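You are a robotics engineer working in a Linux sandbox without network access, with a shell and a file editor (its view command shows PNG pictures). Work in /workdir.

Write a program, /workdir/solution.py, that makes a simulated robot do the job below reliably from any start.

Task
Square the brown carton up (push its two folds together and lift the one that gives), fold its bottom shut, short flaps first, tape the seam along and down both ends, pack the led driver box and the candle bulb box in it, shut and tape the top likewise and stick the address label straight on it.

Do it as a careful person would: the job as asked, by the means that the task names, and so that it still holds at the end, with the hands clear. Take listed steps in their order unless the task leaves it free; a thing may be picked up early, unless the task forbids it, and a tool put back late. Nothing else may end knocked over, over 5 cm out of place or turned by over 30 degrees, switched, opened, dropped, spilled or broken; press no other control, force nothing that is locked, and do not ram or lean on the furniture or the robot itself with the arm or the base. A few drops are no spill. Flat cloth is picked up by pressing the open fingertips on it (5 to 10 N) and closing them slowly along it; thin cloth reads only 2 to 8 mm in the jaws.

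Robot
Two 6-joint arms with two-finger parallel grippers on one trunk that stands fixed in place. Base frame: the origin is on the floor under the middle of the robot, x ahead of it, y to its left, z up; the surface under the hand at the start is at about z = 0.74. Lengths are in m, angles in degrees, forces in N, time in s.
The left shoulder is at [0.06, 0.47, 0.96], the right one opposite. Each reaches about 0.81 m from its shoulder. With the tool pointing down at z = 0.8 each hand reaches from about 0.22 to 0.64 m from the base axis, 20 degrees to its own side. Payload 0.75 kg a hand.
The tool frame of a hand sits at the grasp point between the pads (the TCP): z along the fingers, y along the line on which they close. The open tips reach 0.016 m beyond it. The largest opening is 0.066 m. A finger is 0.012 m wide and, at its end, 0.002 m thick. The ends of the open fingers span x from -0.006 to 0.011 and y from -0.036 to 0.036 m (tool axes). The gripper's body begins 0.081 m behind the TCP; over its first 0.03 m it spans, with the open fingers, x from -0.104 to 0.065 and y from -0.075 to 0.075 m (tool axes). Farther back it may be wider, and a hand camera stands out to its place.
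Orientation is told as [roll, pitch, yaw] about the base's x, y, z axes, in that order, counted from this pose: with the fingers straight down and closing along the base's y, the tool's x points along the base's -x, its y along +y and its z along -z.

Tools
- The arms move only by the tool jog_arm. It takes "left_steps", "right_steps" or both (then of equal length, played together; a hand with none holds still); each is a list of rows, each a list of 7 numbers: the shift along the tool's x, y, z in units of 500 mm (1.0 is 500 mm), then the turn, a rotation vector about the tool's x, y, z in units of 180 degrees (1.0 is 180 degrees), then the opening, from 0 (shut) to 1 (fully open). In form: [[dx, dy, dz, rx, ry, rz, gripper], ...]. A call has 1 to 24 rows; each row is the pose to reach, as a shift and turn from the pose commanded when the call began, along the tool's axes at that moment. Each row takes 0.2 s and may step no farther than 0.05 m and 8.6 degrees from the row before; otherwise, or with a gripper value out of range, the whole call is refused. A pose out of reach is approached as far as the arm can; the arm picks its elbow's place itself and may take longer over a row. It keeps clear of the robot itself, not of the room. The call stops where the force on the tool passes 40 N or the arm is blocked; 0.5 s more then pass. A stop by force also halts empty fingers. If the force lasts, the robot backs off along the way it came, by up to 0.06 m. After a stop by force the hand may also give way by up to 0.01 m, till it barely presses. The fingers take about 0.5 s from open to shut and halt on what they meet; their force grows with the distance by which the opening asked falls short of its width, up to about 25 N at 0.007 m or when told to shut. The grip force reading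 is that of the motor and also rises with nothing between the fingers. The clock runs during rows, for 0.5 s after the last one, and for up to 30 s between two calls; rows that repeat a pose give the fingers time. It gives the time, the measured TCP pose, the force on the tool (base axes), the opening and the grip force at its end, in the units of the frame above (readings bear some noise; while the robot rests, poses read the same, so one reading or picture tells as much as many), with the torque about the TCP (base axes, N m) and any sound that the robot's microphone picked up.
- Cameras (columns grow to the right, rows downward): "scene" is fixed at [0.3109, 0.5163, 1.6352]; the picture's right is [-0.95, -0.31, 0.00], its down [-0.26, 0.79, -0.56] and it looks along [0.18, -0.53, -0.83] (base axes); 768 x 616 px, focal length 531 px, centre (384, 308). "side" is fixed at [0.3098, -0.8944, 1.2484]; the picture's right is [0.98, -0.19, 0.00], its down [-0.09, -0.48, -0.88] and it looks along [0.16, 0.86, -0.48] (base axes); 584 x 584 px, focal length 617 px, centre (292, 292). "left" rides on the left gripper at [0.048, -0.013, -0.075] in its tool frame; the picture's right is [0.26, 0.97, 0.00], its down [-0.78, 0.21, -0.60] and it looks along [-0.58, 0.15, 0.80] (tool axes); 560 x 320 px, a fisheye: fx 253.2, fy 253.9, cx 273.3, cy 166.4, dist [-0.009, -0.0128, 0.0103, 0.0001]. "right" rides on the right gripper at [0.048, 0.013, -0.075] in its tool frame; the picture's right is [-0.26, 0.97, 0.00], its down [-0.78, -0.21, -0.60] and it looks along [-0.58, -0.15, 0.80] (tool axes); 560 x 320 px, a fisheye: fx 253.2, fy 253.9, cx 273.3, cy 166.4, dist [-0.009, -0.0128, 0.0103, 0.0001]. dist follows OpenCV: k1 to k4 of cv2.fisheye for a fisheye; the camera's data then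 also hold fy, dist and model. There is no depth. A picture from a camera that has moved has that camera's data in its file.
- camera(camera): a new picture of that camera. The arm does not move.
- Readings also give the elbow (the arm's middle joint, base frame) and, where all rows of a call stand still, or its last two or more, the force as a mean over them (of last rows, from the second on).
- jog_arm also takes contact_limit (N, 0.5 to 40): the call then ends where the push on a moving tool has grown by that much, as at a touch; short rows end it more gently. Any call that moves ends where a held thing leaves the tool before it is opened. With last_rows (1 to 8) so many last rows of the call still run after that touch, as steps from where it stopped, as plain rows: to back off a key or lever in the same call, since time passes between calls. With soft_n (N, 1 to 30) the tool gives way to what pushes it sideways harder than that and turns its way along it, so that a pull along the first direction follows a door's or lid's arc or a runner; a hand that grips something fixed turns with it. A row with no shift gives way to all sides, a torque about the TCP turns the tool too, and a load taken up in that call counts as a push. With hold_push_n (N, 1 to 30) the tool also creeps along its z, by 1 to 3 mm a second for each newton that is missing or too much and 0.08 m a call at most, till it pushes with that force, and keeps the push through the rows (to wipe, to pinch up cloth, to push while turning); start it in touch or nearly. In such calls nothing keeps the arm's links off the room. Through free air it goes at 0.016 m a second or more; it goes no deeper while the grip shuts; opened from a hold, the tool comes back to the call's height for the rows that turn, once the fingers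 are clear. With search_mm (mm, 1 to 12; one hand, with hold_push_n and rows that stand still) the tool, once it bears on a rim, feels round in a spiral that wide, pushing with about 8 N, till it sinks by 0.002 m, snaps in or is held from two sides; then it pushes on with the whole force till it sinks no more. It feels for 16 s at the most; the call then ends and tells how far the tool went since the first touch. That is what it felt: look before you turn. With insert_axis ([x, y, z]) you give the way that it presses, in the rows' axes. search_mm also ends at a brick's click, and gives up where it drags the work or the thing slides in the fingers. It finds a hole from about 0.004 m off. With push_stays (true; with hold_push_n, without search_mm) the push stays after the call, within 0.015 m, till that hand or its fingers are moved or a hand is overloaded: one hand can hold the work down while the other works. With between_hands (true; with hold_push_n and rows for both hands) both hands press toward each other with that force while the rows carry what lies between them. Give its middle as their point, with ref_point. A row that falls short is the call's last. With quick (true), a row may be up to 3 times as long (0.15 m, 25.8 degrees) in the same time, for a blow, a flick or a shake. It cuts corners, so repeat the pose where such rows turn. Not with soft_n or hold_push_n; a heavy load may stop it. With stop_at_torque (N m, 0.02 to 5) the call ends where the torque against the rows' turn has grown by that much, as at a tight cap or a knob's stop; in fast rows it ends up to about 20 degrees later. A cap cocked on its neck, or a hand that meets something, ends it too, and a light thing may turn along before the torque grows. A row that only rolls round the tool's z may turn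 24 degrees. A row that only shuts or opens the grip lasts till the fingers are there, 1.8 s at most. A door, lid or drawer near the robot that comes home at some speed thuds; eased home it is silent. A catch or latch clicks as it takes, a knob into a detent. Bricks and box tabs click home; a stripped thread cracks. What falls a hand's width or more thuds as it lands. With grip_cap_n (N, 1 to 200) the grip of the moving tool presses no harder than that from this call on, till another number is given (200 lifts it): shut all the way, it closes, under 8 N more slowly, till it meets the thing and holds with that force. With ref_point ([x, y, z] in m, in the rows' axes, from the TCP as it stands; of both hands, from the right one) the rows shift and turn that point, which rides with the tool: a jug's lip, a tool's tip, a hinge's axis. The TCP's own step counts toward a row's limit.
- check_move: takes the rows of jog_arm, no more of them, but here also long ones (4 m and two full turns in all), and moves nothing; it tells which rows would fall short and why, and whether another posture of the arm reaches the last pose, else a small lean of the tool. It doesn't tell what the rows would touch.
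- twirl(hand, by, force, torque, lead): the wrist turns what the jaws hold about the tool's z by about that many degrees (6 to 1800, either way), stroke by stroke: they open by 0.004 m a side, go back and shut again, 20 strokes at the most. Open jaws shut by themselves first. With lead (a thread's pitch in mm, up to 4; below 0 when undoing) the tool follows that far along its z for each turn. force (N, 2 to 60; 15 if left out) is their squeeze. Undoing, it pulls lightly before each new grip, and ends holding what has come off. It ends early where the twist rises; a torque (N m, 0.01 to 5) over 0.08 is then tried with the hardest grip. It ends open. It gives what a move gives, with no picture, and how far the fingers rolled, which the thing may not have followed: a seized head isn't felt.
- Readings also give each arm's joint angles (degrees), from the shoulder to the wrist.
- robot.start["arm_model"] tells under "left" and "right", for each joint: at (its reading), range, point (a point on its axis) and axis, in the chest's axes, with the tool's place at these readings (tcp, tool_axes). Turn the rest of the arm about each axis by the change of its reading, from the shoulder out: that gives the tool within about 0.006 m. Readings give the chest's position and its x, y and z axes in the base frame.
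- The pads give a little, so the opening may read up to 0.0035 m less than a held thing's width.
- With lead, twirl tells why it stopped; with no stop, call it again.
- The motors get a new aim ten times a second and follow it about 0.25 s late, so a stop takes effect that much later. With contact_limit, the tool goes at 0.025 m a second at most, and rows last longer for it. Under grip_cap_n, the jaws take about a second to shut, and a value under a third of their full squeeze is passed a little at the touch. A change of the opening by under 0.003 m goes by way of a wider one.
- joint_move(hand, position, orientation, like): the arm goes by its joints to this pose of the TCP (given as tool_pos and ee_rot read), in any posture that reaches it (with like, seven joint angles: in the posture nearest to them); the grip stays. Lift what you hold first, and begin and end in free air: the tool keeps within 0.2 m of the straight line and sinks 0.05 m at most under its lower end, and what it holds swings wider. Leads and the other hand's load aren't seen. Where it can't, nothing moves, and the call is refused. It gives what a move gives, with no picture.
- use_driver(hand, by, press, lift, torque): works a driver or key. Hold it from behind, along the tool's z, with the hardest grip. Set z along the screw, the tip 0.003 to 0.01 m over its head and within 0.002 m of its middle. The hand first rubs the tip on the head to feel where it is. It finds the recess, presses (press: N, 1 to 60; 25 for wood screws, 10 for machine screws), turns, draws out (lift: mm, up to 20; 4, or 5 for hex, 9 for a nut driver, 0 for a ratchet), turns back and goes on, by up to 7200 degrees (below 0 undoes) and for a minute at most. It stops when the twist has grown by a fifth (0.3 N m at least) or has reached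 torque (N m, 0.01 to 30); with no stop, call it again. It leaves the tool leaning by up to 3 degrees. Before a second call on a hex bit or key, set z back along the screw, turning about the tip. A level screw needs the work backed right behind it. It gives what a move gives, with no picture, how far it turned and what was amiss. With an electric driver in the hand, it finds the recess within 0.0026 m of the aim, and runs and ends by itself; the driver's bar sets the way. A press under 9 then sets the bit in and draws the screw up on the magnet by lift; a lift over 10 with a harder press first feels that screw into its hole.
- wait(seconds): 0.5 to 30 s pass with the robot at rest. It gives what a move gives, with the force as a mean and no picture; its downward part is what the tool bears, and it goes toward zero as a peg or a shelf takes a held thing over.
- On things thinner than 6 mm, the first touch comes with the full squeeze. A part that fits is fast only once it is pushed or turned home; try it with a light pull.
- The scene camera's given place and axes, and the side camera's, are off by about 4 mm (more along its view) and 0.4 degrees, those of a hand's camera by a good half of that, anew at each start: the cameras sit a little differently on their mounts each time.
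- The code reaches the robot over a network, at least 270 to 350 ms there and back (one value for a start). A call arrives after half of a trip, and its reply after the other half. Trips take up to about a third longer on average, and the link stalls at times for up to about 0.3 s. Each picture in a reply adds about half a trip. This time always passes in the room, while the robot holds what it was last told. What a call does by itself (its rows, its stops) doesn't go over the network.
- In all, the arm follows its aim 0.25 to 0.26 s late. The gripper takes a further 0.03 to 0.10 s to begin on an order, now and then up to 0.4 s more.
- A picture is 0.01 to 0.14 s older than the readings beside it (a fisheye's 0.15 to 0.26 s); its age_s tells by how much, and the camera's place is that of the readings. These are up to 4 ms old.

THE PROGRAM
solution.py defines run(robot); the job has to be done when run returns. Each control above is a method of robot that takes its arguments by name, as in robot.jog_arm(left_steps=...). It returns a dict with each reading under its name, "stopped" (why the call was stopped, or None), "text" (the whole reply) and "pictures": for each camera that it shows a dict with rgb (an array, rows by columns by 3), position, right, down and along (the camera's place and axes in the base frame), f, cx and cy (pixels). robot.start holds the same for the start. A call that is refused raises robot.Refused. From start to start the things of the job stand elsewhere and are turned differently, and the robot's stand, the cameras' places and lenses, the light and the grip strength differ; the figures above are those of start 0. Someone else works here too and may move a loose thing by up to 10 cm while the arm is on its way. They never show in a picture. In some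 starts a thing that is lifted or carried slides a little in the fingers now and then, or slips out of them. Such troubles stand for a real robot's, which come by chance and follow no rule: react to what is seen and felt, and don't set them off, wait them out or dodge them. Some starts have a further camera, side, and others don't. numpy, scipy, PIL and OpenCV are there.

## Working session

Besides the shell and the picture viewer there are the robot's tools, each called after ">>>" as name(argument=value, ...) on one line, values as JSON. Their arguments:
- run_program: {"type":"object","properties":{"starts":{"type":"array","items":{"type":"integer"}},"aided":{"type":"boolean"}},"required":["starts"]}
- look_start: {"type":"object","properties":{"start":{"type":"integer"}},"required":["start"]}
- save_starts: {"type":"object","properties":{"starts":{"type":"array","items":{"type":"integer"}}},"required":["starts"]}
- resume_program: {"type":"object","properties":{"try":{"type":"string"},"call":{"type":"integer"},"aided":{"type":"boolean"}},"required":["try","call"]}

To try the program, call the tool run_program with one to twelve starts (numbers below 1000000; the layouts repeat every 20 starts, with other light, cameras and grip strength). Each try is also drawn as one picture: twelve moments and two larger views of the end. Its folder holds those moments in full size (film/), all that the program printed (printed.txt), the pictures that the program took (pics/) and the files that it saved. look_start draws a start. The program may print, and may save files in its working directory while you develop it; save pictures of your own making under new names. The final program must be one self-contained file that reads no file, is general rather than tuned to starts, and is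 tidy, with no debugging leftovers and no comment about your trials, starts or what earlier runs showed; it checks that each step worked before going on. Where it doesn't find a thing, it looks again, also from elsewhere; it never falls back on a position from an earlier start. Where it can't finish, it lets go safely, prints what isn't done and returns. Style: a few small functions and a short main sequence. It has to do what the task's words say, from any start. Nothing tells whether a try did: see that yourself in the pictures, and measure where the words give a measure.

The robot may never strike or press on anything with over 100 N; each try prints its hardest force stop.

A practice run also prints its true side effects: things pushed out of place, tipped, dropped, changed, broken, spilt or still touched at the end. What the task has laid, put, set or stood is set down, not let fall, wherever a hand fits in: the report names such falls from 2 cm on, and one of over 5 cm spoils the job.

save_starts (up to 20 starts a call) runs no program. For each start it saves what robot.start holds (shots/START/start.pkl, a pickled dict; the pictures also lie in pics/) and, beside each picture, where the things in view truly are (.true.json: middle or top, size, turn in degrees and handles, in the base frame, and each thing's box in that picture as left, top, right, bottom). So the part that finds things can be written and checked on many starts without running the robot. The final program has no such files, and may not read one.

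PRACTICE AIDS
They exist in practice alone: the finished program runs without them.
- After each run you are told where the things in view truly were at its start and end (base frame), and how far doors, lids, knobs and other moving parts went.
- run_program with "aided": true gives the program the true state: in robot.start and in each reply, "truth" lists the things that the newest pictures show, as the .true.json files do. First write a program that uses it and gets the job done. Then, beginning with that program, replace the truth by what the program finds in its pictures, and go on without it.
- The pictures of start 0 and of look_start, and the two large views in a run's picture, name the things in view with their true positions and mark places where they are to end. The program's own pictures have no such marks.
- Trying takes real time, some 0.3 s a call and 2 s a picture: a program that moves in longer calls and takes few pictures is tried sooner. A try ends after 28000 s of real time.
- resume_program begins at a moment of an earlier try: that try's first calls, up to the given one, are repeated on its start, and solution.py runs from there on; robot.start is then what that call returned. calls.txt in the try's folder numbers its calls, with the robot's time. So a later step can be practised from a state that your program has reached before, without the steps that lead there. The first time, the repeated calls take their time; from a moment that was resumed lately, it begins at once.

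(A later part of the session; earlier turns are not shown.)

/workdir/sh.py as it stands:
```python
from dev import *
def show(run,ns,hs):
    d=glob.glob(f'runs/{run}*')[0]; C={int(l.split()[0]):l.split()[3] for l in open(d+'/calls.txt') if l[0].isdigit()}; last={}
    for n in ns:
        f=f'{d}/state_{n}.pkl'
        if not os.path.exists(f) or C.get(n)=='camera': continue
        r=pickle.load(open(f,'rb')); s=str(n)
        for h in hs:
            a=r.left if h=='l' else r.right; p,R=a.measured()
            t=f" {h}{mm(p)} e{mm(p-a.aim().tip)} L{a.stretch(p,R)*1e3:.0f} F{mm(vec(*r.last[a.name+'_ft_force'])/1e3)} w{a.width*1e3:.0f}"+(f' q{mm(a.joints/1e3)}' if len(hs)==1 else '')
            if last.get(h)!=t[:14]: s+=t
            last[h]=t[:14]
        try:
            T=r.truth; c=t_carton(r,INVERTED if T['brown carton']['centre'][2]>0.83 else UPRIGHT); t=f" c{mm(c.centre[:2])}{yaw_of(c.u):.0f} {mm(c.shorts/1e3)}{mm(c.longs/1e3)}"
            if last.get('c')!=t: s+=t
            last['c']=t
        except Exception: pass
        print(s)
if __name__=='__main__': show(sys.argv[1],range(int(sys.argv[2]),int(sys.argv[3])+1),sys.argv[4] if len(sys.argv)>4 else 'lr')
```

```bash
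cd /workdir && wc -l src/*.py && cat src/a_core.py src/g_main.py
```

```text
  387 src/a_core.py
  198 src/b1_vision.py
   79 src/b2_things.py
  143 src/b3_look.py
  252 src/c_carton.py
  250 src/d_tape.py
  208 src/e_pack.py
   66 src/f_label.py
   72 src/g_main.py
 1655 total
"""Squares up a flat carton, tapes its bottom, packs two boxes, tapes its top and labels it.

Lengths are in m, angles in degrees, forces in N. A hand's place is the point between its
fingertips; its axes are the columns of a matrix, z along the fingers and y across the jaws.
"""
from collections import namedtuple
from contextlib import suppress
from functools import partial
from itertools import product

import cv2
import numpy as np
from scipy.linalg import block_diag
from scipy.ndimage import gaussian_filter, gaussian_filter1d, map_coordinates, maximum_filter
from scipy.spatial.transform import Rotation

X, Y, Z = np.eye(3)
NONE = np.zeros(3)
TABLE = 0.74


class Trouble(Exception):
    """A step did not work out."""


class Stalled(Trouble):
    """An arm could not follow its rows."""


def expect(condition, otherwise):
    if not condition:
        raise Trouble(otherwise)


# ---------------------------------------------------------------- geometry

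def vec(*values):
    return np.array(values, float)


def norm(v):
    return float(np.linalg.norm(v))


def unit(v):
    return v / norm(v)


def sin(deg):
    return np.sin(np.radians(deg))


def cos(deg):
    return np.cos(np.radians(deg))


def wrap(deg, period=360):
    return (deg + period / 2) % period - period / 2


def heading(deg):
    return vec(cos(deg), sin(deg), 0)


def yaw_of(v):
    return np.degrees(np.arctan2(v[1], v[0]))


def left_of(v):
    return vec(-v[1], v[0], 0)


def at_height(p, z):
    return vec(p[0], p[1], z)


def rot(axis, deg=1.0):
    """Rotation about a unit axis, or by a rotation vector in degrees."""
    return cv2.Rodrigues(np.radians(axis * deg))[0]


def turn_between(a, b):
    """Rotation vector, in degrees, that takes axes a to axes b."""
    return Rotation.from_matrix(b @ a.T).as_rotvec(degrees=True)


def frame(z, y):
    z = unit(z)
    y = unit(y - z * (y @ z))
    return np.c_[np.cross(y, z), y, z]


def lean(toward, deg, y):
    """Hand axes with the fingers pointing down, tipped by deg toward a level direction."""
    return frame(toward * sin(deg) - Z * cos(deg), y)


def facing(toward, pitch):
    """Hand axes with the camera up and the fingers pitched below a level direction."""
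    return lean(toward, 90 - pitch, -left_of(toward))


# ---------------------------------------------------------------- arms

UPPER_ARM, FOREARM, HAND, TIP = vec(0.05955, 0, 0.3), 0.3, 0.2157, 0.016
FLANGE = np.array([[0, 0, 1], [0, 1, 0], [-1, 0, 0]], float)
DOWN = np.diag([-1.0, 1, -1])
LOW, HIGH = vec(-175, -104, 2, -175, -105, -175), vec(175, 70, 178, 175, 126, 175)
STIFFNESS = vec(80, 200, 200, 44, 54, 13.6)
REACH = 0.575

# Where a hand is to go; a field left out stays as it was. force is what the hand is to exert.
Aim = namedtuple("Aim", "tip axes grip force", defaults=(None,) * 4)
# What is known of the errors of some arms.
Belief = namedtuple("Belief", "arms errors covariance")


class Arm:
    """One arm: its kinematics, its calibration and what it was last told."""

    def __init__(self, name, reply):
        self.name = name
        self.side = 1 if name == "left" else -1
        self.shoulder = vec(0.06, 0.47 * self.side, 0.96)
        self.errors = np.zeros(12)    # of the six joint readings and of the camera's mount
        self.contact = NONE           # where it pushes, in hand axes from the tip
        self.load = NONE, 0.0         # where a carried weight acts, and how much it is
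        self.grip = 1.0
        self.read(reply)
        self.restart()

    def read(self, reply):
        angles = Rotation.from_euler("xyz", reply[self.name + "_ee_rot"], degrees=True)
        axes = angles.as_matrix() @ DOWN
        self.reading = vec(*reply[self.name + "_tool_pos"]) + TIP * axes[:, 2], axes
        self.joints = np.delete(vec(*reply[self.name + "_joint angles"]), 2)
        self.width = reply[self.name + "_grip_width"]

    def restart(self):
        """Takes the pose that the arm has now as the one that it was told."""
        self.sent, self.planned = self.reading, self.joints + self.errors[:6]
        self.trend, self.force, self.adrift = np.zeros(6), NONE, True

    def measured(self):
        return self.forward(self.joints + self.errors[:6])

    def aim(self):
        return Aim(*self.forward(self.planned), self.grip, self.force)

    def forward(self, q):
        axes = rot(Z, -self.side * q[0]) @ rot(Y, q[1])
        elbow = self.shoulder + axes @ UPPER_ARM
        axes = axes @ rot(Y, q[2] - 90)
        wrist = elbow + FOREARM * axes[:, 0]
        axes = axes @ rot(X, -self.side * q[3]) @ rot(Y, q[4]) @ rot(X, -self.side * q[5])
        return wrist + HAND * axes[:, 0], axes @ FLANGE

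    def error_covariance(self):
        """How the errors spread: the hand may be read some degrees off, but its tip only by millimetres."""
        q = vec(0, 45, 100, 0, 45, 0)
        shifts = np.array([self.forward(q + e[:6])[0] - self.forward(q)[0] for e in np.eye(12)]) / 0.002
        spread = vec(1, 0.4, 0.5, 2.5, 1.5, 3, 2, 2, 3, 0.25, 0.25, 0.25)
        return np.linalg.inv(shifts @ shifts.T + np.diag(spread ** -2))

    def stretch(self, tip, axes):
        return norm(tip - HAND * axes[:, 2] - self.shoulder)

    def postures(self, tip, axes):
        """The joint angles for a pose, with the wrist bent either way."""
        wrist = tip - HAND * axes[:, 2] - self.shoulder
        a, d, out = norm(UPPER_ARM), norm(wrist), norm(wrist[:2])
        if d > a + FOREARM - 0.004:
            raise Trouble(f"the {self.name} hand cannot reach there")
        upper = np.arctan2(wrist[2], out) + np.arccos((a * a + d * d - FOREARM ** 2) / (2 * a * d))
        fore = np.degrees(np.arctan2(wrist[2] - a * np.sin(upper), out - a * np.cos(upper)))
        q1 = np.degrees(np.arctan2(UPPER_ARM[2], UPPER_ARM[0]) - upper)
        rest = (rot(Z, yaw_of(wrist)) @ rot(Y, -fore)).T @ axes @ FLANGE.T
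        q3, q4, q5 = Rotation.from_matrix(rest).as_euler("XYX", degrees=True)
        q = vec(yaw_of(wrist), q1, 90 - fore - q1, q3, q4, q5) * [-self.side, 1, 1, -self.side, 1, -self.side]
        return q, wrap(q * [1, 1, 1, 1, -1, 1] + [0, 0, 0, 180, 0, 180])

    def inverse(self, tip, axes, near):
        options = [near + wrap(q - near) for q in self.postures(tip, axes)]
        return min(options, key=lambda q: np.abs(q - near).sum())

    def posture_for(self, aims):
        """Joint angles for the first aim from which the arm can go on through all the others."""
        def cost(first):
            track = [first]
            for aim in complete(self.aim(), aims):
                track.append(self.inverse(aim.tip, aim.axes, track[-1]))
            margin = min((np.array(track) - LOW).min(), (HIGH - np.array(track)).min())
            return 100 * max(12 - margin, 0) + 0.3 * np.abs(first - self.planned).sum() + 100 * (first[4] < -10)
        return min(self.postures(*aims[0][:2]), key=cost)

    def joint_track(self, goal, grip, n):
        """Steps by the joints to a goal, on which the hand does not dip."""
        track, heights = [], (self.aim().tip[2], self.forward(goal)[0][2])
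        shares = np.arange(1, n + 1) / n
        bent = np.abs(np.interp(shares, (0, 1), (self.planned[4], goal[4]))) > 16
        rolls = np.cumsum(bent + 1e-3) / np.sum(bent + 1e-3)    # a straight wrist must not roll
        for t, roll in zip(shares, rolls):
            q = self.planned + vec(t, t, t, roll, t, roll) * (goal - self.planned)
            tip, axes = self.forward(q)
            dip = np.interp(t, (0, 1), heights) - tip[2]
            if dip > 0 and self.stretch(tip + dip * Z, axes) < 0.6:
                q[:3] = self.postures(tip + dip * Z, axes)[0][:3]
            track.append((q, self.grip if grip is None else grip, NONE))
        return track

    def deflection(self, q, point, force):
        """How far the soft joints give way when a point of the hand exerts a force."""
        def work(q):
            tip, axes = self.forward(q)
            return force @ (tip + axes @ point)
        if not force.any():
            return np.zeros(6)
        torque = [(work(q + 0.01 * e) - work(q)) / np.radians(0.01) for e in np.eye(6)]
        return np.degrees(torque / STIFFNESS)

    def motor_pose(self, q, force):
        """The pose to ask for so that the arm gets to q despite sag, friction and the force."""
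        self.trend = np.clip(self.trend + (q - self.planned) / 0.15, -1, 1)
        self.planned, self.force = q, force
        upper, fore = norm(UPPER_ARM) * cos(78.8 - q[1]), FOREARM * cos(q[1] + q[2] - 90)
        sag = vec(0, 0.25 + 3.4 * upper + 0.9 * fore, 0.48, 0, -0.06, 0)
        friction = vec(0.17, 0.25 + 1.4 * upper + fore, 0.58, 0.25, 0.3, 0.24)
        give = self.deflection(q, self.contact, force) + self.deflection(q, self.load[0], self.load[1] * Z)
        return self.forward(q - self.errors[:6] - sag + friction * self.trend + give)


def complete(start, aims):
    """The aims with the fields that they leave out filled in."""
    filled = [start]
    for aim in aims:
        filled.append(Aim(*[old if new is None else new for old, new in zip(filled[-1], aim)]))
    return filled[1:]


def blend(a, b, t):
    """The pose a share t of the way from pose a to pose b."""
    return a[0] + t * (b[0] - a[0]), rot(turn_between(a[1], b[1]), t) @ a[1]


def rows_needed(a, b, step, turn):
    return max(norm(b[0] - a[0]) / step, norm(turn_between(a[1], b[1])) / turn)


class Rig:
    """The robot, and what has been learnt about it and its table."""

    def __init__(self, robot):
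        self.robot = robot
        self.left, self.right = Arm("left", robot.start), Arm("right", robot.start)
        self.arms = self.left, self.right
        self.belief = Belief(self.arms, np.zeros(24), block_diag(*[arm.error_covariance() for arm in self.arms]))
        self.edge = None              # x of the table's front edge
        self.places = {}              # where each thing was last seen
        self.hold = None              # how the tape gun sits in the jaws
        self.home = None              # where the tape gun belongs, while it is away
        self.put_back = None          # lays what the right hand carries where it came from
        self.heard = ""

    def call(self, name, **arguments):
        try:
            reply = getattr(self.robot, name)(**arguments)
        except self.robot.Refused as refusal:
            raise Trouble(f"{name} was refused: {refusal}")
        for arm in self.arms:
            if arm.name + "_ee_rot" in reply:
                arm.read(reply)
        self.heard += "".join(line for line in reply["text"].split("\n") if line.startswith("heard"))
        return reply

    def send(self, rows, **options):
        """Sends rows, each {arm: (tip, axes, grip)}, as shifts and turns from the last pose."""
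        steps = {}
        for arm in rows[0]:
            start, base = arm.sent
            steps[arm.name + "_steps"] = [
                [*(base.T @ (tip - start - TIP * (axes - base)[:, 2]) / 0.5).tolist(),
                 *(base.T @ turn_between(base, axes) / 180).tolist(), float(grip)]
                for tip, axes, grip in (row[arm] for row in rows)]
        reply = self.call("jog_arm", **steps, **options)
        trouble = reply["stopped"] and Trouble(reply["stopped"])
        for arm, (tip, axes, grip) in rows[-1].items():
            short = f"{arm.name} hand out of reach" in reply["text"]
            arm.sent, arm.grip, arm.adrift = (tip, axes), grip, arm.adrift or short
            if short and norm(arm.reading[0] - tip) > 0.04:
                trouble = trouble or Stalled(f"the {arm.name} hand fell short")
        if trouble:
            for arm in rows[0]:
                arm.restart()
            raise trouble

    def play(self, tracks, **options):
        """Plays {arm: [(joint angles, grip, force), ...]}, the arms in step."""
        rows, last = [], {arm: arm.sent for arm in tracks}
        for points in zip(*tracks.values()):
            poses = {arm: arm.motor_pose(q, force) for arm, (q, _, force) in zip(tracks, points)}
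            n = 1 + int(max(rows_needed(last[arm], poses[arm], 0.046, 8.3) for arm in tracks))
            rows += [{arm: (*blend(last[arm], poses[arm], (i + 1) / n), point[1])
                      for arm, point in zip(tracks, points)} for i in range(n)]
            last = poses
        for i in range(0, len(rows), 24):
            self.send(rows[i:i + 24], **options)

    def move(self, paths, step=0.03, turn=6, hold=0, **options):
        """Moves the hands of {arm: [aims]} on straight lines, in step."""
        tracks = {arm: [(arm.planned, arm.grip, arm.force)] for arm in paths}
        paths = {arm: [arm.aim()] + complete(arm.aim(), aims) for arm, aims in paths.items()}
        for legs in zip(*[zip(aims, aims[1:]) for aims in paths.values()]):
            n = 1 + int(max(max(rows_needed(a, b, step, turn), norm(b.force - a.force) / 2.5) for a, b in legs))
            for (arm, (a, b)), t in product(zip(paths, legs), np.arange(1, n + 1) / n):
                q = arm.inverse(*blend(a, b, t), tracks[arm][-1][0])
                if (q < LOW - 1).any() or (q > HIGH + 1).any():
                    raise Trouble(f"the {arm.name} arm cannot take that pose")
                tracks[arm].append((q, b.grip, a.force + t * (b.force - a.force)))
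        self.play({arm: track[1:] + track[-1:] * hold for arm, track in tracks.items()}, **options)

    def go(self, arm, *aims, **options):
        self.move({arm: aims}, **options)

    def both(self, *pairs, **options):
        """Moves both hands through pairs of aims, the left one first."""
        self.move(dict(zip(self.arms, zip(*pairs))), **options)

    def shift(self, arms, by, **options):
        """Moves a hand, or several, by a vector and takes their push off."""
        arms = [arms] if isinstance(arms, Arm) else arms
        self.move({arm: [within_reach(arm, Aim(arm.aim().tip + by, arm.aim().axes, force=NONE))]
                   for arm in arms}, **options)

    def swing(self, paths):
        """Goes through free air to the first aim of each {arm: [aims]}, in a posture fit for the rest."""
        goals = {arm: arm.posture_for(aims) for arm, aims in paths.items()}
        n = 1 + int(max(np.max(np.abs(q - arm.planned) / [4, 4, 4, 7, 6, 8]) for arm, q in goals.items()))
        with suppress(Stalled):
            self.play({arm: arm.joint_track(goals[arm], aims[0].grip, n) for arm, aims in paths.items()})
        for arm, goal in goals.items():
            if arm.adrift or np.abs(arm.joints + arm.errors[:6] - goal).max() > 3:
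                self.anchor(arm, goal)

    def anchor(self, arm, goal):
        """Brings an arm that has strayed to its posture, if the robot finds a way."""
        tip, axes = arm.motor_pose(goal, NONE)
        angles = Rotation.from_matrix(axes @ DOWN).as_euler("xyz", degrees=True)
        with suppress(Trouble):
            self.call("joint_move", hand=arm.name, position=(tip - TIP * axes[:, 2]).tolist(),
                      orientation=angles.tolist(), like=np.insert(goal, 2, 0).tolist())
            arm.sent, arm.adrift = (tip, axes), False
        if norm(arm.reading[0] - tip) > 0.04:
            arm.restart()
            raise Trouble(f"the {arm.name} hand does not get to its place")

    def approach(self, arm, *aims, then=(), **options):
        """Swings to the first aim and moves through the others; then will follow later."""
        self.swing({arm: (*aims, *then)})
        self.go(arm, *aims[1:], **options)

    def approach_both(self, *pairs, then=()):
        self.swing(dict(zip(self.arms, zip(*pairs, *then))))
        self.both(*pairs[1:])


def raised(aim, height):
    return aim._replace(tip=aim.tip + height * Z, force=NONE)


def raised_pair(pair, height):
    return [raised(aim, height) for aim in pair]


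def within_reach(arm, aim):
    """The aim, with the fingers tipped outward as far as the arm needs to reach it."""
    away = unit(at_height(aim.tip - arm.shoulder, 0))
    for deg in range(0, 60, 2):
        axes = rot(-left_of(away), deg) @ aim.axes
        if arm.stretch(aim.tip, axes) < REACH:
            break
    return aim._replace(axes=axes)


def reach_down(arm, points, y):
    """Hand axes that point as nearly down as the arm can at all the points."""
    far = max(points, key=lambda p: norm(p - arm.shoulder))
    return within_reach(arm, Aim(far, frame(-Z, y))).axes


# ---------------------------------------------------------------- the job

def withdraw(rig):
    """Puts back what the right hand carries, lets go and draws both hands back."""
    for _ in range(3):
        with suppress(Trouble):
            if rig.put_back and rig.right.width > 0.01:
                lift_clear(rig)
                rig.put_back(rig)
    rig.put_back = None
    for arm in rig.arms:
        arm.contact, arm.load = NONE, (NONE, 0.0)
        with suppress(Trouble):
            rig.go(arm, Aim(grip=max(arm.grip, 0.8), force=NONE), hold=2, grip_cap_n=200)
            rig.shift(arm, -0.04 * arm.aim().axes[:, 2] + 0.01 * Z, step=0.015)
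        with suppress(Trouble):
            rig.shift(arm, max(1.06 - arm.aim().tip[2], 0) * Z)


def tried(rig, name, action, *arguments):
    """Runs an action or a check; tells whether it went well."""
    try:
        action(rig, *arguments)
        return True
    except Trouble as trouble:
        print(f"{name}: {trouble}")
        withdraw(rig)
        return False


def attempt(rig, name, step, check=None):
    """Does a step, and anew as long as its check fails; tells whether it was done."""
    for _ in range(4):
        went_well = tried(rig, name, *step)
        if tried(rig, name, *check) if check else went_well:
            return True
    return False


# The name, the action and, unless that checks its own result, the check; both with their arguments.
STEPS = [
    ("look over the table", [survey]),
    ("make room at the led driver box", [park_box, BOXES[0]]),
    ("make room at the candle bulb box", [park_box, BOXES[1]]),
    ("bring the carton between the hands", [place_flat]),
    ("look at it closely", [calibrate]),
    ("square it up and stand it bottom up", [stand_up], [check_flaps, INVERTED, OPEN]),
    ("fold the short bottom flaps", [fold_bottom_shorts], [check_flaps, INVERTED, SHORTS_IN]),
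    ("fold the long bottom flaps", [fold_bottom_longs], [check_flaps, INVERTED, HALF_SHUT, SHUT]),
    ("tape the bottom", [tape_seam, INVERTED], [check_tape, INVERTED]),
    ("turn the carton over", [turn_over], [check_flaps, UPRIGHT, OPEN, SPREAD]),
    ("spread the top flaps", [spread_longs], [check_flaps, UPRIGHT, SPREAD]),
    ("pack the led driver box", [pack_box, BOXES[0]], [check_packed, BOXES[0]]),
    ("pack the candle bulb box", [pack_box, BOXES[1]], [check_packed, BOXES[1]]),
    ("fold the top flaps", [fold_top], [check_flaps, UPRIGHT, HALF_SHUT, SHUT]),
    ("turn the carton for taping", [turn_for_taping]),
    ("tape the top", [tape_seam, UPRIGHT], [check_tape, UPRIGHT]),
    ("turn the carton toward the label", [turn_for_label]),
    ("stick the label on", [stick_label], [check_label]),
]


def run(robot):
    rig = Rig(robot)
    for i, step in enumerate(STEPS):
        if not attempt(rig, *step):
            print("Not done:", ", ".join(name for name, *_ in STEPS[i:]))
            break
    with suppress(Trouble):
        rest(rig, *rig.arms)
```

```bash
cd /workdir && python3 sh.py 089_start41 340 360 r; cat src/e_pack.py
```

```text
340 r[274 -480 970] e[1 3 0] L269 F[2 0 2] w66 q[-43 -23 138 41 83 64] c[366 6]-24 [0 0][-33 -33]
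343 r[319 -384 918] e[1 1 0] L324 F[-5 -2 -1] w66 q[18 -10 126 1 65 -67]
344 r[318 -384 817] e[0 1 -1] L282 F[1 1 2] w66 q[18 3 135 1 43 -68]
346 r[320 -384 758] e[1 2 0] L273 F[2 1 3] w66 q[18 14 137 1 29 -68]
347 r[318 -386 756] e[0 0 -2] L272 F[2 1 4] w50 q[18 14 137 1 29 -68]
348 r[323 -385 926] e[0 0 0] L328 F[1 0 3] w30 q[18 -11 125 1 66 -68]
349 r[320 -385 867] e[1 1 -1] L299 F[1 0 3] w7 q[18 -5 132 1 53 -67]
350 r[319 -385 867] e[1 1 -1] L299 F[0 0 0] w0 q[18 -5 132 1 54 -68]
351 r[320 -386 781] e[1 0 3] L276 F[2 1 3] w0 q[17 9 137 1 34 -68]
352 r[320 -387 778] e[0 0 0] L274 F[-2 1 6] w0 q[17 10 137 1 33 -68]
353
354
355
356 r[322 -387 780] e[1 0 3] L274 F[-1 0 -6] w53 q[17 9 137 1 34 -68]
357 r[324 -386 834] e[4 1 6] L287 F[-2 0 -5] w53 q[17 0 134 1 45 -68]
358 r[319 -388 1066] e[-1 -2 6] L418 F[0 1 -4] w53 q[17 -17 104 1 93 -68]
360 r[312 -189 1102] e[-1 -2 4] L376 F[6 2 3] w66 q[30 -22 114 40 56 126]


# ---------------------------------------------------------------- turning over and packing

BOX_GRIP = 12


def turn_over(rig):
    """Lifts the carton by its long walls and stands it on its taped bottom."""
    carton = find_carton(rig, INVERTED, SHUT)
    place, u = packing_place(rig)
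    centre, start, end = carton.centre - 0.0505 * Z, -left_of(carton.u), -left_of(u)
    first = lambda height, half, pitch, force: clamp(centre + height * Z, start, half, -pitch, 198, force)
    last = lambda height, half, pitch, force: clamp(place + height * Z, end, half, pitch, 18, force)
    carry = [first(0.07, 0.074, 5, 9)]
    carry += [clamp(place + 0.2 * Z, end, 0.074, 0, roll, 9) for roll in range(168, 17, -30)]
    carry += [last(0.13, 0.074, 20, 9), last(0.07, 0.074, 38, 9)]
    rig.approach_both(first(0.1, 0.12, 18, 0), first(0, 0.105, 18, 0), then=carry)
    rig.both(first(0, 0.074, 18, 9), step=0.01, hold=2)
    check_clamp(rig, 0.147)
    rig.both(*carry, step=0.02, turn=5)
    rig.both(last(0.052, 0.074, 38, 9), step=0.006, hold=1)
    rig.both(last(0.056, 0.1, 38, 0), step=0.01)
    rig.both(last(0.1, 0.13, 30, 0), last(0.24, 0.16, 30, 0))


def inside_long(carton, s, angle, gap=0.004, press=1.0):
    """Shut fingers on the inner face of the long flap on its side s, which is bent out by that angle."""
    inward = s * left_of(carton.u)
    up, push = Z * cos(angle) - inward * sin(angle), -inward * cos(angle) - Z * sin(angle)
    axes = facing(inward, 60) if s < 0 else lean(inward, 30, -inward)
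    return Aim(carton.centre - 0.07 * inward + 0.052 * up - gap * push, axes, 0,
               press * 0.12 * (0.42 * angle + 5) * push)


def spread_longs(rig):
    """Bends both long flaps outward to make room for the hand."""
    carton = find_carton(rig, UPRIGHT, OPEN)
    ready = pair(lambda s: inside_long(carton, s, 0, 0.024, 0))
    bend = [pair(lambda s: inside_long(carton, s, a)) for a in range(10, 71, 15)]
    rig.approach_both(raised_pair(ready, 0.07), ready, then=bend)
    rig.both(*bend, step=0.012, hold=1)
    rig.both(pair(lambda s: inside_long(carton, s, 30, 0.015, 0)), raised_pair(ready, 0.07))


def box_aim(arm, box):
    """The open hand round the long sides of a box."""
    aims = [within_reach(arm, Aim(at_height(box.centre, TABLE + 0.018), facing(s * box.u, 90), 1)) for s in (1, -1)]
    return min(aims, key=lambda aim: abs(arm.postures(aim.tip, aim.axes)[0][5] + 60))


def pick_box(rig, shape, box, height):
    """Lifts a box so high with the right hand; returns the aim at which it was gripped."""
    arm, grasp = rig.right, box_aim(rig.right, box)
    back = lambda by: grasp._replace(tip=grasp.tip - by * grasp.axes[:, 2])
    rig.approach(arm, raised(back(0.06), 0.1), back(0.06), hold=1)
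    grasp = grasp._replace(tip=at_height(confirm(rig, arm, shape, box).centre, grasp.tip[2]))
    rig.go(arm, back(0.035), grasp, step=0.012, hold=1, contact_limit=20)
    rig.go(arm, Aim(grip=0), hold=5, grip_cap_n=BOX_GRIP)
    expect(0.034 < arm.width < 0.058, f"the {shape.name} is not in the jaws")
    arm.load, rig.put_back = (NONE, 1.5), partial(set_down, aim=grasp._replace(grip=0))
    rig.shift(arm, height * Z)
    return grasp._replace(grip=0)


def set_down(rig, aim):
    """Sets the box in the right hand on the table."""
    rig.approach(rig.right, raised(aim, 0.11), raised(aim, 0.02))
    rig.go(rig.right, aim, step=0.008, hold=1)
    let_go(rig, rig.right)


def parking_place(rig, other):
    """A place for a box on the right, clear of the work and of the other box."""
    line = lambda centre, u: centre + np.linspace(-0.05, 0.05, 5)[:, None] * u
    places = [vec(max(rig.edge + 0.05, 0.32) + x, y, other.centre[2]) for y in (-0.385, -0.46, -0.55) for x in (0, 0.045, 0.095)]
    gap = lambda place: np.linalg.norm(line(place, Y)[:, None] - line(*other), axis=2).min()
    return max(places, key=lambda place: min(gap(place), 0.088))


def park_box(rig, shape):
    """Moves a box aside if it lies where the hands will work on the carton."""
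    for _ in range(4):
        box = find_box(rig, shape)
        if box.centre[1] + 0.068 * abs(box.u[1]) + 0.025 * abs(box.u[0]) < -0.28:
            return
        other = find_box(rig, BOXES[1 - BOXES.index(shape)])
        grasp, goal = pick_box(rig, shape, box, 0.11), box_aim(rig.right, Thing(parking_place(rig, other), Y))
        set_down(rig, Aim(goal.tip, rot(Z, yaw_of(goal.axes[:, 1]) - yaw_of(grasp.axes[:, 1])) @ grasp.axes, 0))
        rig.places[shape.name] = goal.tip
    raise Trouble(f"the {shape.name} does not stay out of the way")


def let_go(rig, arm):
    arm.load, rig.put_back = (NONE, 0.0), None
    rig.go(arm, Aim(grip=0.9), hold=2, grip_cap_n=200)
    rig.shift(arm, 0.07 * Z, step=0.015)
    rig.shift(arm, 0.11 * Z)


def lower_box(rig, carton, side):
    """Sets the box in the right hand down in the carton, against its far end and on one side."""
    arm, u = rig.right, carton.u
    spot = at_height(carton.centre + side * 0.034 * left_of(u), TABLE + 0.039)
    axes = rot(u, side * 13) @ facing(u, 90)
    over, *down = [within_reach(arm, Aim(spot + along * u + height * Z, axes, 0))
                   for along, height in ((0.01, 0.2), (0.01, 0.09), (0.015, 0.03), (0.03, 0.012), (0.03, 0))]
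    rig.swing({arm: [over, *down]})
    rig.go(arm, *down, step=0.012, hold=1)
    let_go(rig, arm)


def pack_box(rig, shape):
    """Puts a box in the carton, the first on its right side and the second on its left."""
    carton = find_carton(rig, UPRIGHT, SPREAD)
    pick_box(rig, shape, find_box(rig, shape), 0.23)
    lower_box(rig, carton, -1 if shape is BOXES[0] else 1)


def check_packed(rig, shape):
    """Sees that a box's colour shows in the carton from above."""
    carton = find_carton(rig, UPRIGHT, SPREAD)
    inside = at_height(carton.centre, TABLE + 0.047)
    rest(rig, rig.left)
    picture, = look(rig, [rig.right], inside, (70, 82, 0.46, 0))
    floor = inside + np.moveaxis(np.mgrid[-0.09:0.091:0.005, -0.06:0.061:0.005, :1], 0, 3) @ rot(Z, yaw_of(carton.u)).T
    share = np.mean(sample(picture.evidence(*shape.parts()), picture.project(floor)) > 0.9)
    expect(share > 0.06, f"the {shape.name} is not in the carton")


def move_carton(rig, carton, place, u):
    """Takes the packed carton by its long walls, beside the boxes, to a place on the table, its seam along u."""
    def hold(spot, axis, up, half, force):
        return clamp(at_height(spot + 0.018 * axis, UPRIGHT - 0.035 + up), -left_of(axis), half, -29, 192, force)

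    carry = [hold(carton.centre, carton.u, 0.008, 0.074, 9), hold(place, u, 0.008, 0.074, 9), hold(place, u, 0, 0.074, 9)]
    rig.approach_both(hold(carton.centre, carton.u, 0.13, 0.12, 0), hold(carton.centre, carton.u, 0, 0.1, 0), then=carry)
    rig.both(hold(carton.centre, carton.u, 0, 0.074, 9), step=0.01, hold=2)
    check_clamp(rig, 0.147)
    rig.both(*carry, step=0.012, turn=3, hold=1)
    rig.both(hold(place, u, 0, 0.1, 0), step=0.01)
    rig.both(hold(place, u, 0.15, 0.13, 0))


def turn_for_taping(rig):
    """Moves the carton to where the gun reaches all of it and keeps off the label."""
    place, u = taping_place(rig)
    if norm(at_height(find_label(rig).centre, TABLE) - place - 0.14 * u) < 0.11:
        place, u = place + vec(-0.005, 0.05, 0), rot(Z, 5) @ u
    move_carton(rig, find_carton(rig, UPRIGHT, HALF_SHUT), place, u)


def on_far_short(carton, angle, out=0.006, press=1.0):
    """The right hand's shut fingers on the far short flap, ever nearer its hinge, so as to weigh the carton down."""
    u, radius = carton.u, np.interp(angle, [30, 100], [0.05, 0.026])
    up, push = Z * cos(angle) - u * sin(angle), -u * cos(angle) - Z * sin(angle)
    return Aim(carton.centre + 0.102 * u - 0.0037 * Z + radius * up - out * push,
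               rot(u, 12) @ facing(-u, np.interp(angle, [0, 90], [85, 65])), 0,
               press * 0.0068 * (0.42 * angle + 5) / radius * push)


def fold_top_shorts(rig, carton):
    """Folds the short flaps in. The near one is creased; the boxes hinder that at the far one, which stays held."""
    aside = carton._replace(centre=carton.centre - 0.022 * left_of(carton.u))
    ready = straddle(aside, -1, -0.04, 0.048, 25), on_far_short(aside, 0, 0.035, 0)
    fold = [(on_short(aside, -1, a), on_far_short(aside, a)) for a in range(0, 91, 15)]
    dip = deep(aside, -1, 1, -2 * carton.u - 3.5 * Z), on_far_short(aside, 102, 0.003)
    rig.approach_both(raised_pair(ready, 0.06), ready, then=[*fold, dip])
    rig.both(*fold, step=0.012)
    rig.both(dip, step=0.008, hold=1)
    rig.go(rig.left, deep(aside, -1, 0), hold=3)
    expect(0.002 < rig.left.width < 0.012, "the near short flap is not pinched")
    rig.go(rig.left, deep(aside, -1), hold=1)
    rig.go(rig.left, straddle(aside, -1, 0.025, 0.01, 0), step=0.015)
    rig.shift(rig.left, 0.085 * Z)


def gather_longs(rig, carton):
    """Bends the spread long flaps back up, both at once, so that the carton stays where it is."""
    ready = pair(lambda s: on_long(carton, s, -35, 0.025, 0))
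    over = [raised(aim, 0.08)._replace(grip=0.7) for aim in pair(lambda s: on_long(carton, s, -35, 0.04, 0))]
    bend = [pair(lambda s: on_long(carton, s, a, radius=0.06)) for a in (-30, -15, 0, 15)]
    rig.approach_both(over, ready, then=bend)
    rig.both(*bend, step=0.012, hold=1)
    rig.both(pair(lambda s: on_long(carton, s, -15, 0.025, 0)), over)


def fold_long(rig, arm, carton):
    """Folds the long flap on that hand's side and stays on it; sliding toward the hinge keeps the carton down."""
    s = -arm.side
    ready = on_long(carton, s, -20, 0.03, 0, 0.062)
    rig.approach(arm, raised(ready, 0.08), ready)
    rig.go(arm, *[on_long(carton, s, a, radius=np.interp(a, (-15, 60), (0.063, 0.044))) for a in range(-15, 91, 15)],
           step=0.012)
    rig.go(arm, Aim(force=-12 * Z))


def fold_top(rig):
    """Folds the top flaps, the short ones first, and creases them so that they stay half shut."""
    gather_longs(rig, find_carton(rig, UPRIGHT, SPREAD))
    carton = find_carton(rig, UPRIGHT, OPEN)
    near, far = [carton._replace(centre=carton.centre + along * carton.u) for along in (-0.035, 0.02)]
    fold_top_shorts(rig, carton)
    fold_long(rig, rig.left, near)
    rig.shift(rig.right, 0.1 * Z - 0.02 * left_of(carton.u))
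    fold_long(rig, rig.right, far)
    rig.both((on_long(near, -1, 40, 0.015, 0), on_long(far, 1, 40, 0.015, 0)),
             raised_pair((on_long(near, -1, 0, 0.025, 0), on_long(far, 1, 0, 0.025, 0)), 0.06))
```

```bash
cd /workdir && ls runs/089_start41 | head -20; grep -n -E '^\[(34[4-9]|35[0-9])\]' runs/089_start41/printed.txt | cut -c1-300; sed -n '/^345/,/^358/p' runs/089_start41/calls.txt | cut -c1-250; grep -n -i -E 'left the tool|force' runs/089_start41/printed.txt | cut -c1-300 | head
```

```text
calls.txt
film
film.png
log.txt
pics
printed.txt
solution.py
state_0.pkl
state_1.pkl
state_10.pkl
state_100.pkl
state_101.pkl
state_103.pkl
state_104.pkl
state_105.pkl
state_106.pkl
state_108.pkl
state_109.pkl
state_11.pkl
state_110.pkl
345 890.1 s camera
346 893.7 s jog_arm
347 897.0 s jog_arm
348 899.2 s jog_arm
349 900.8 s jog_arm
350 901.8 s joint_move
351 903.1 s jog_arm
352 904.8 s jog_arm
353 906.2 s jog_arm
354 907.8 s jog_arm
355 908.8 s jog_arm
356 910.2 s jog_arm
357 911.8 s jog_arm
358 914.2 s jog_arm
```

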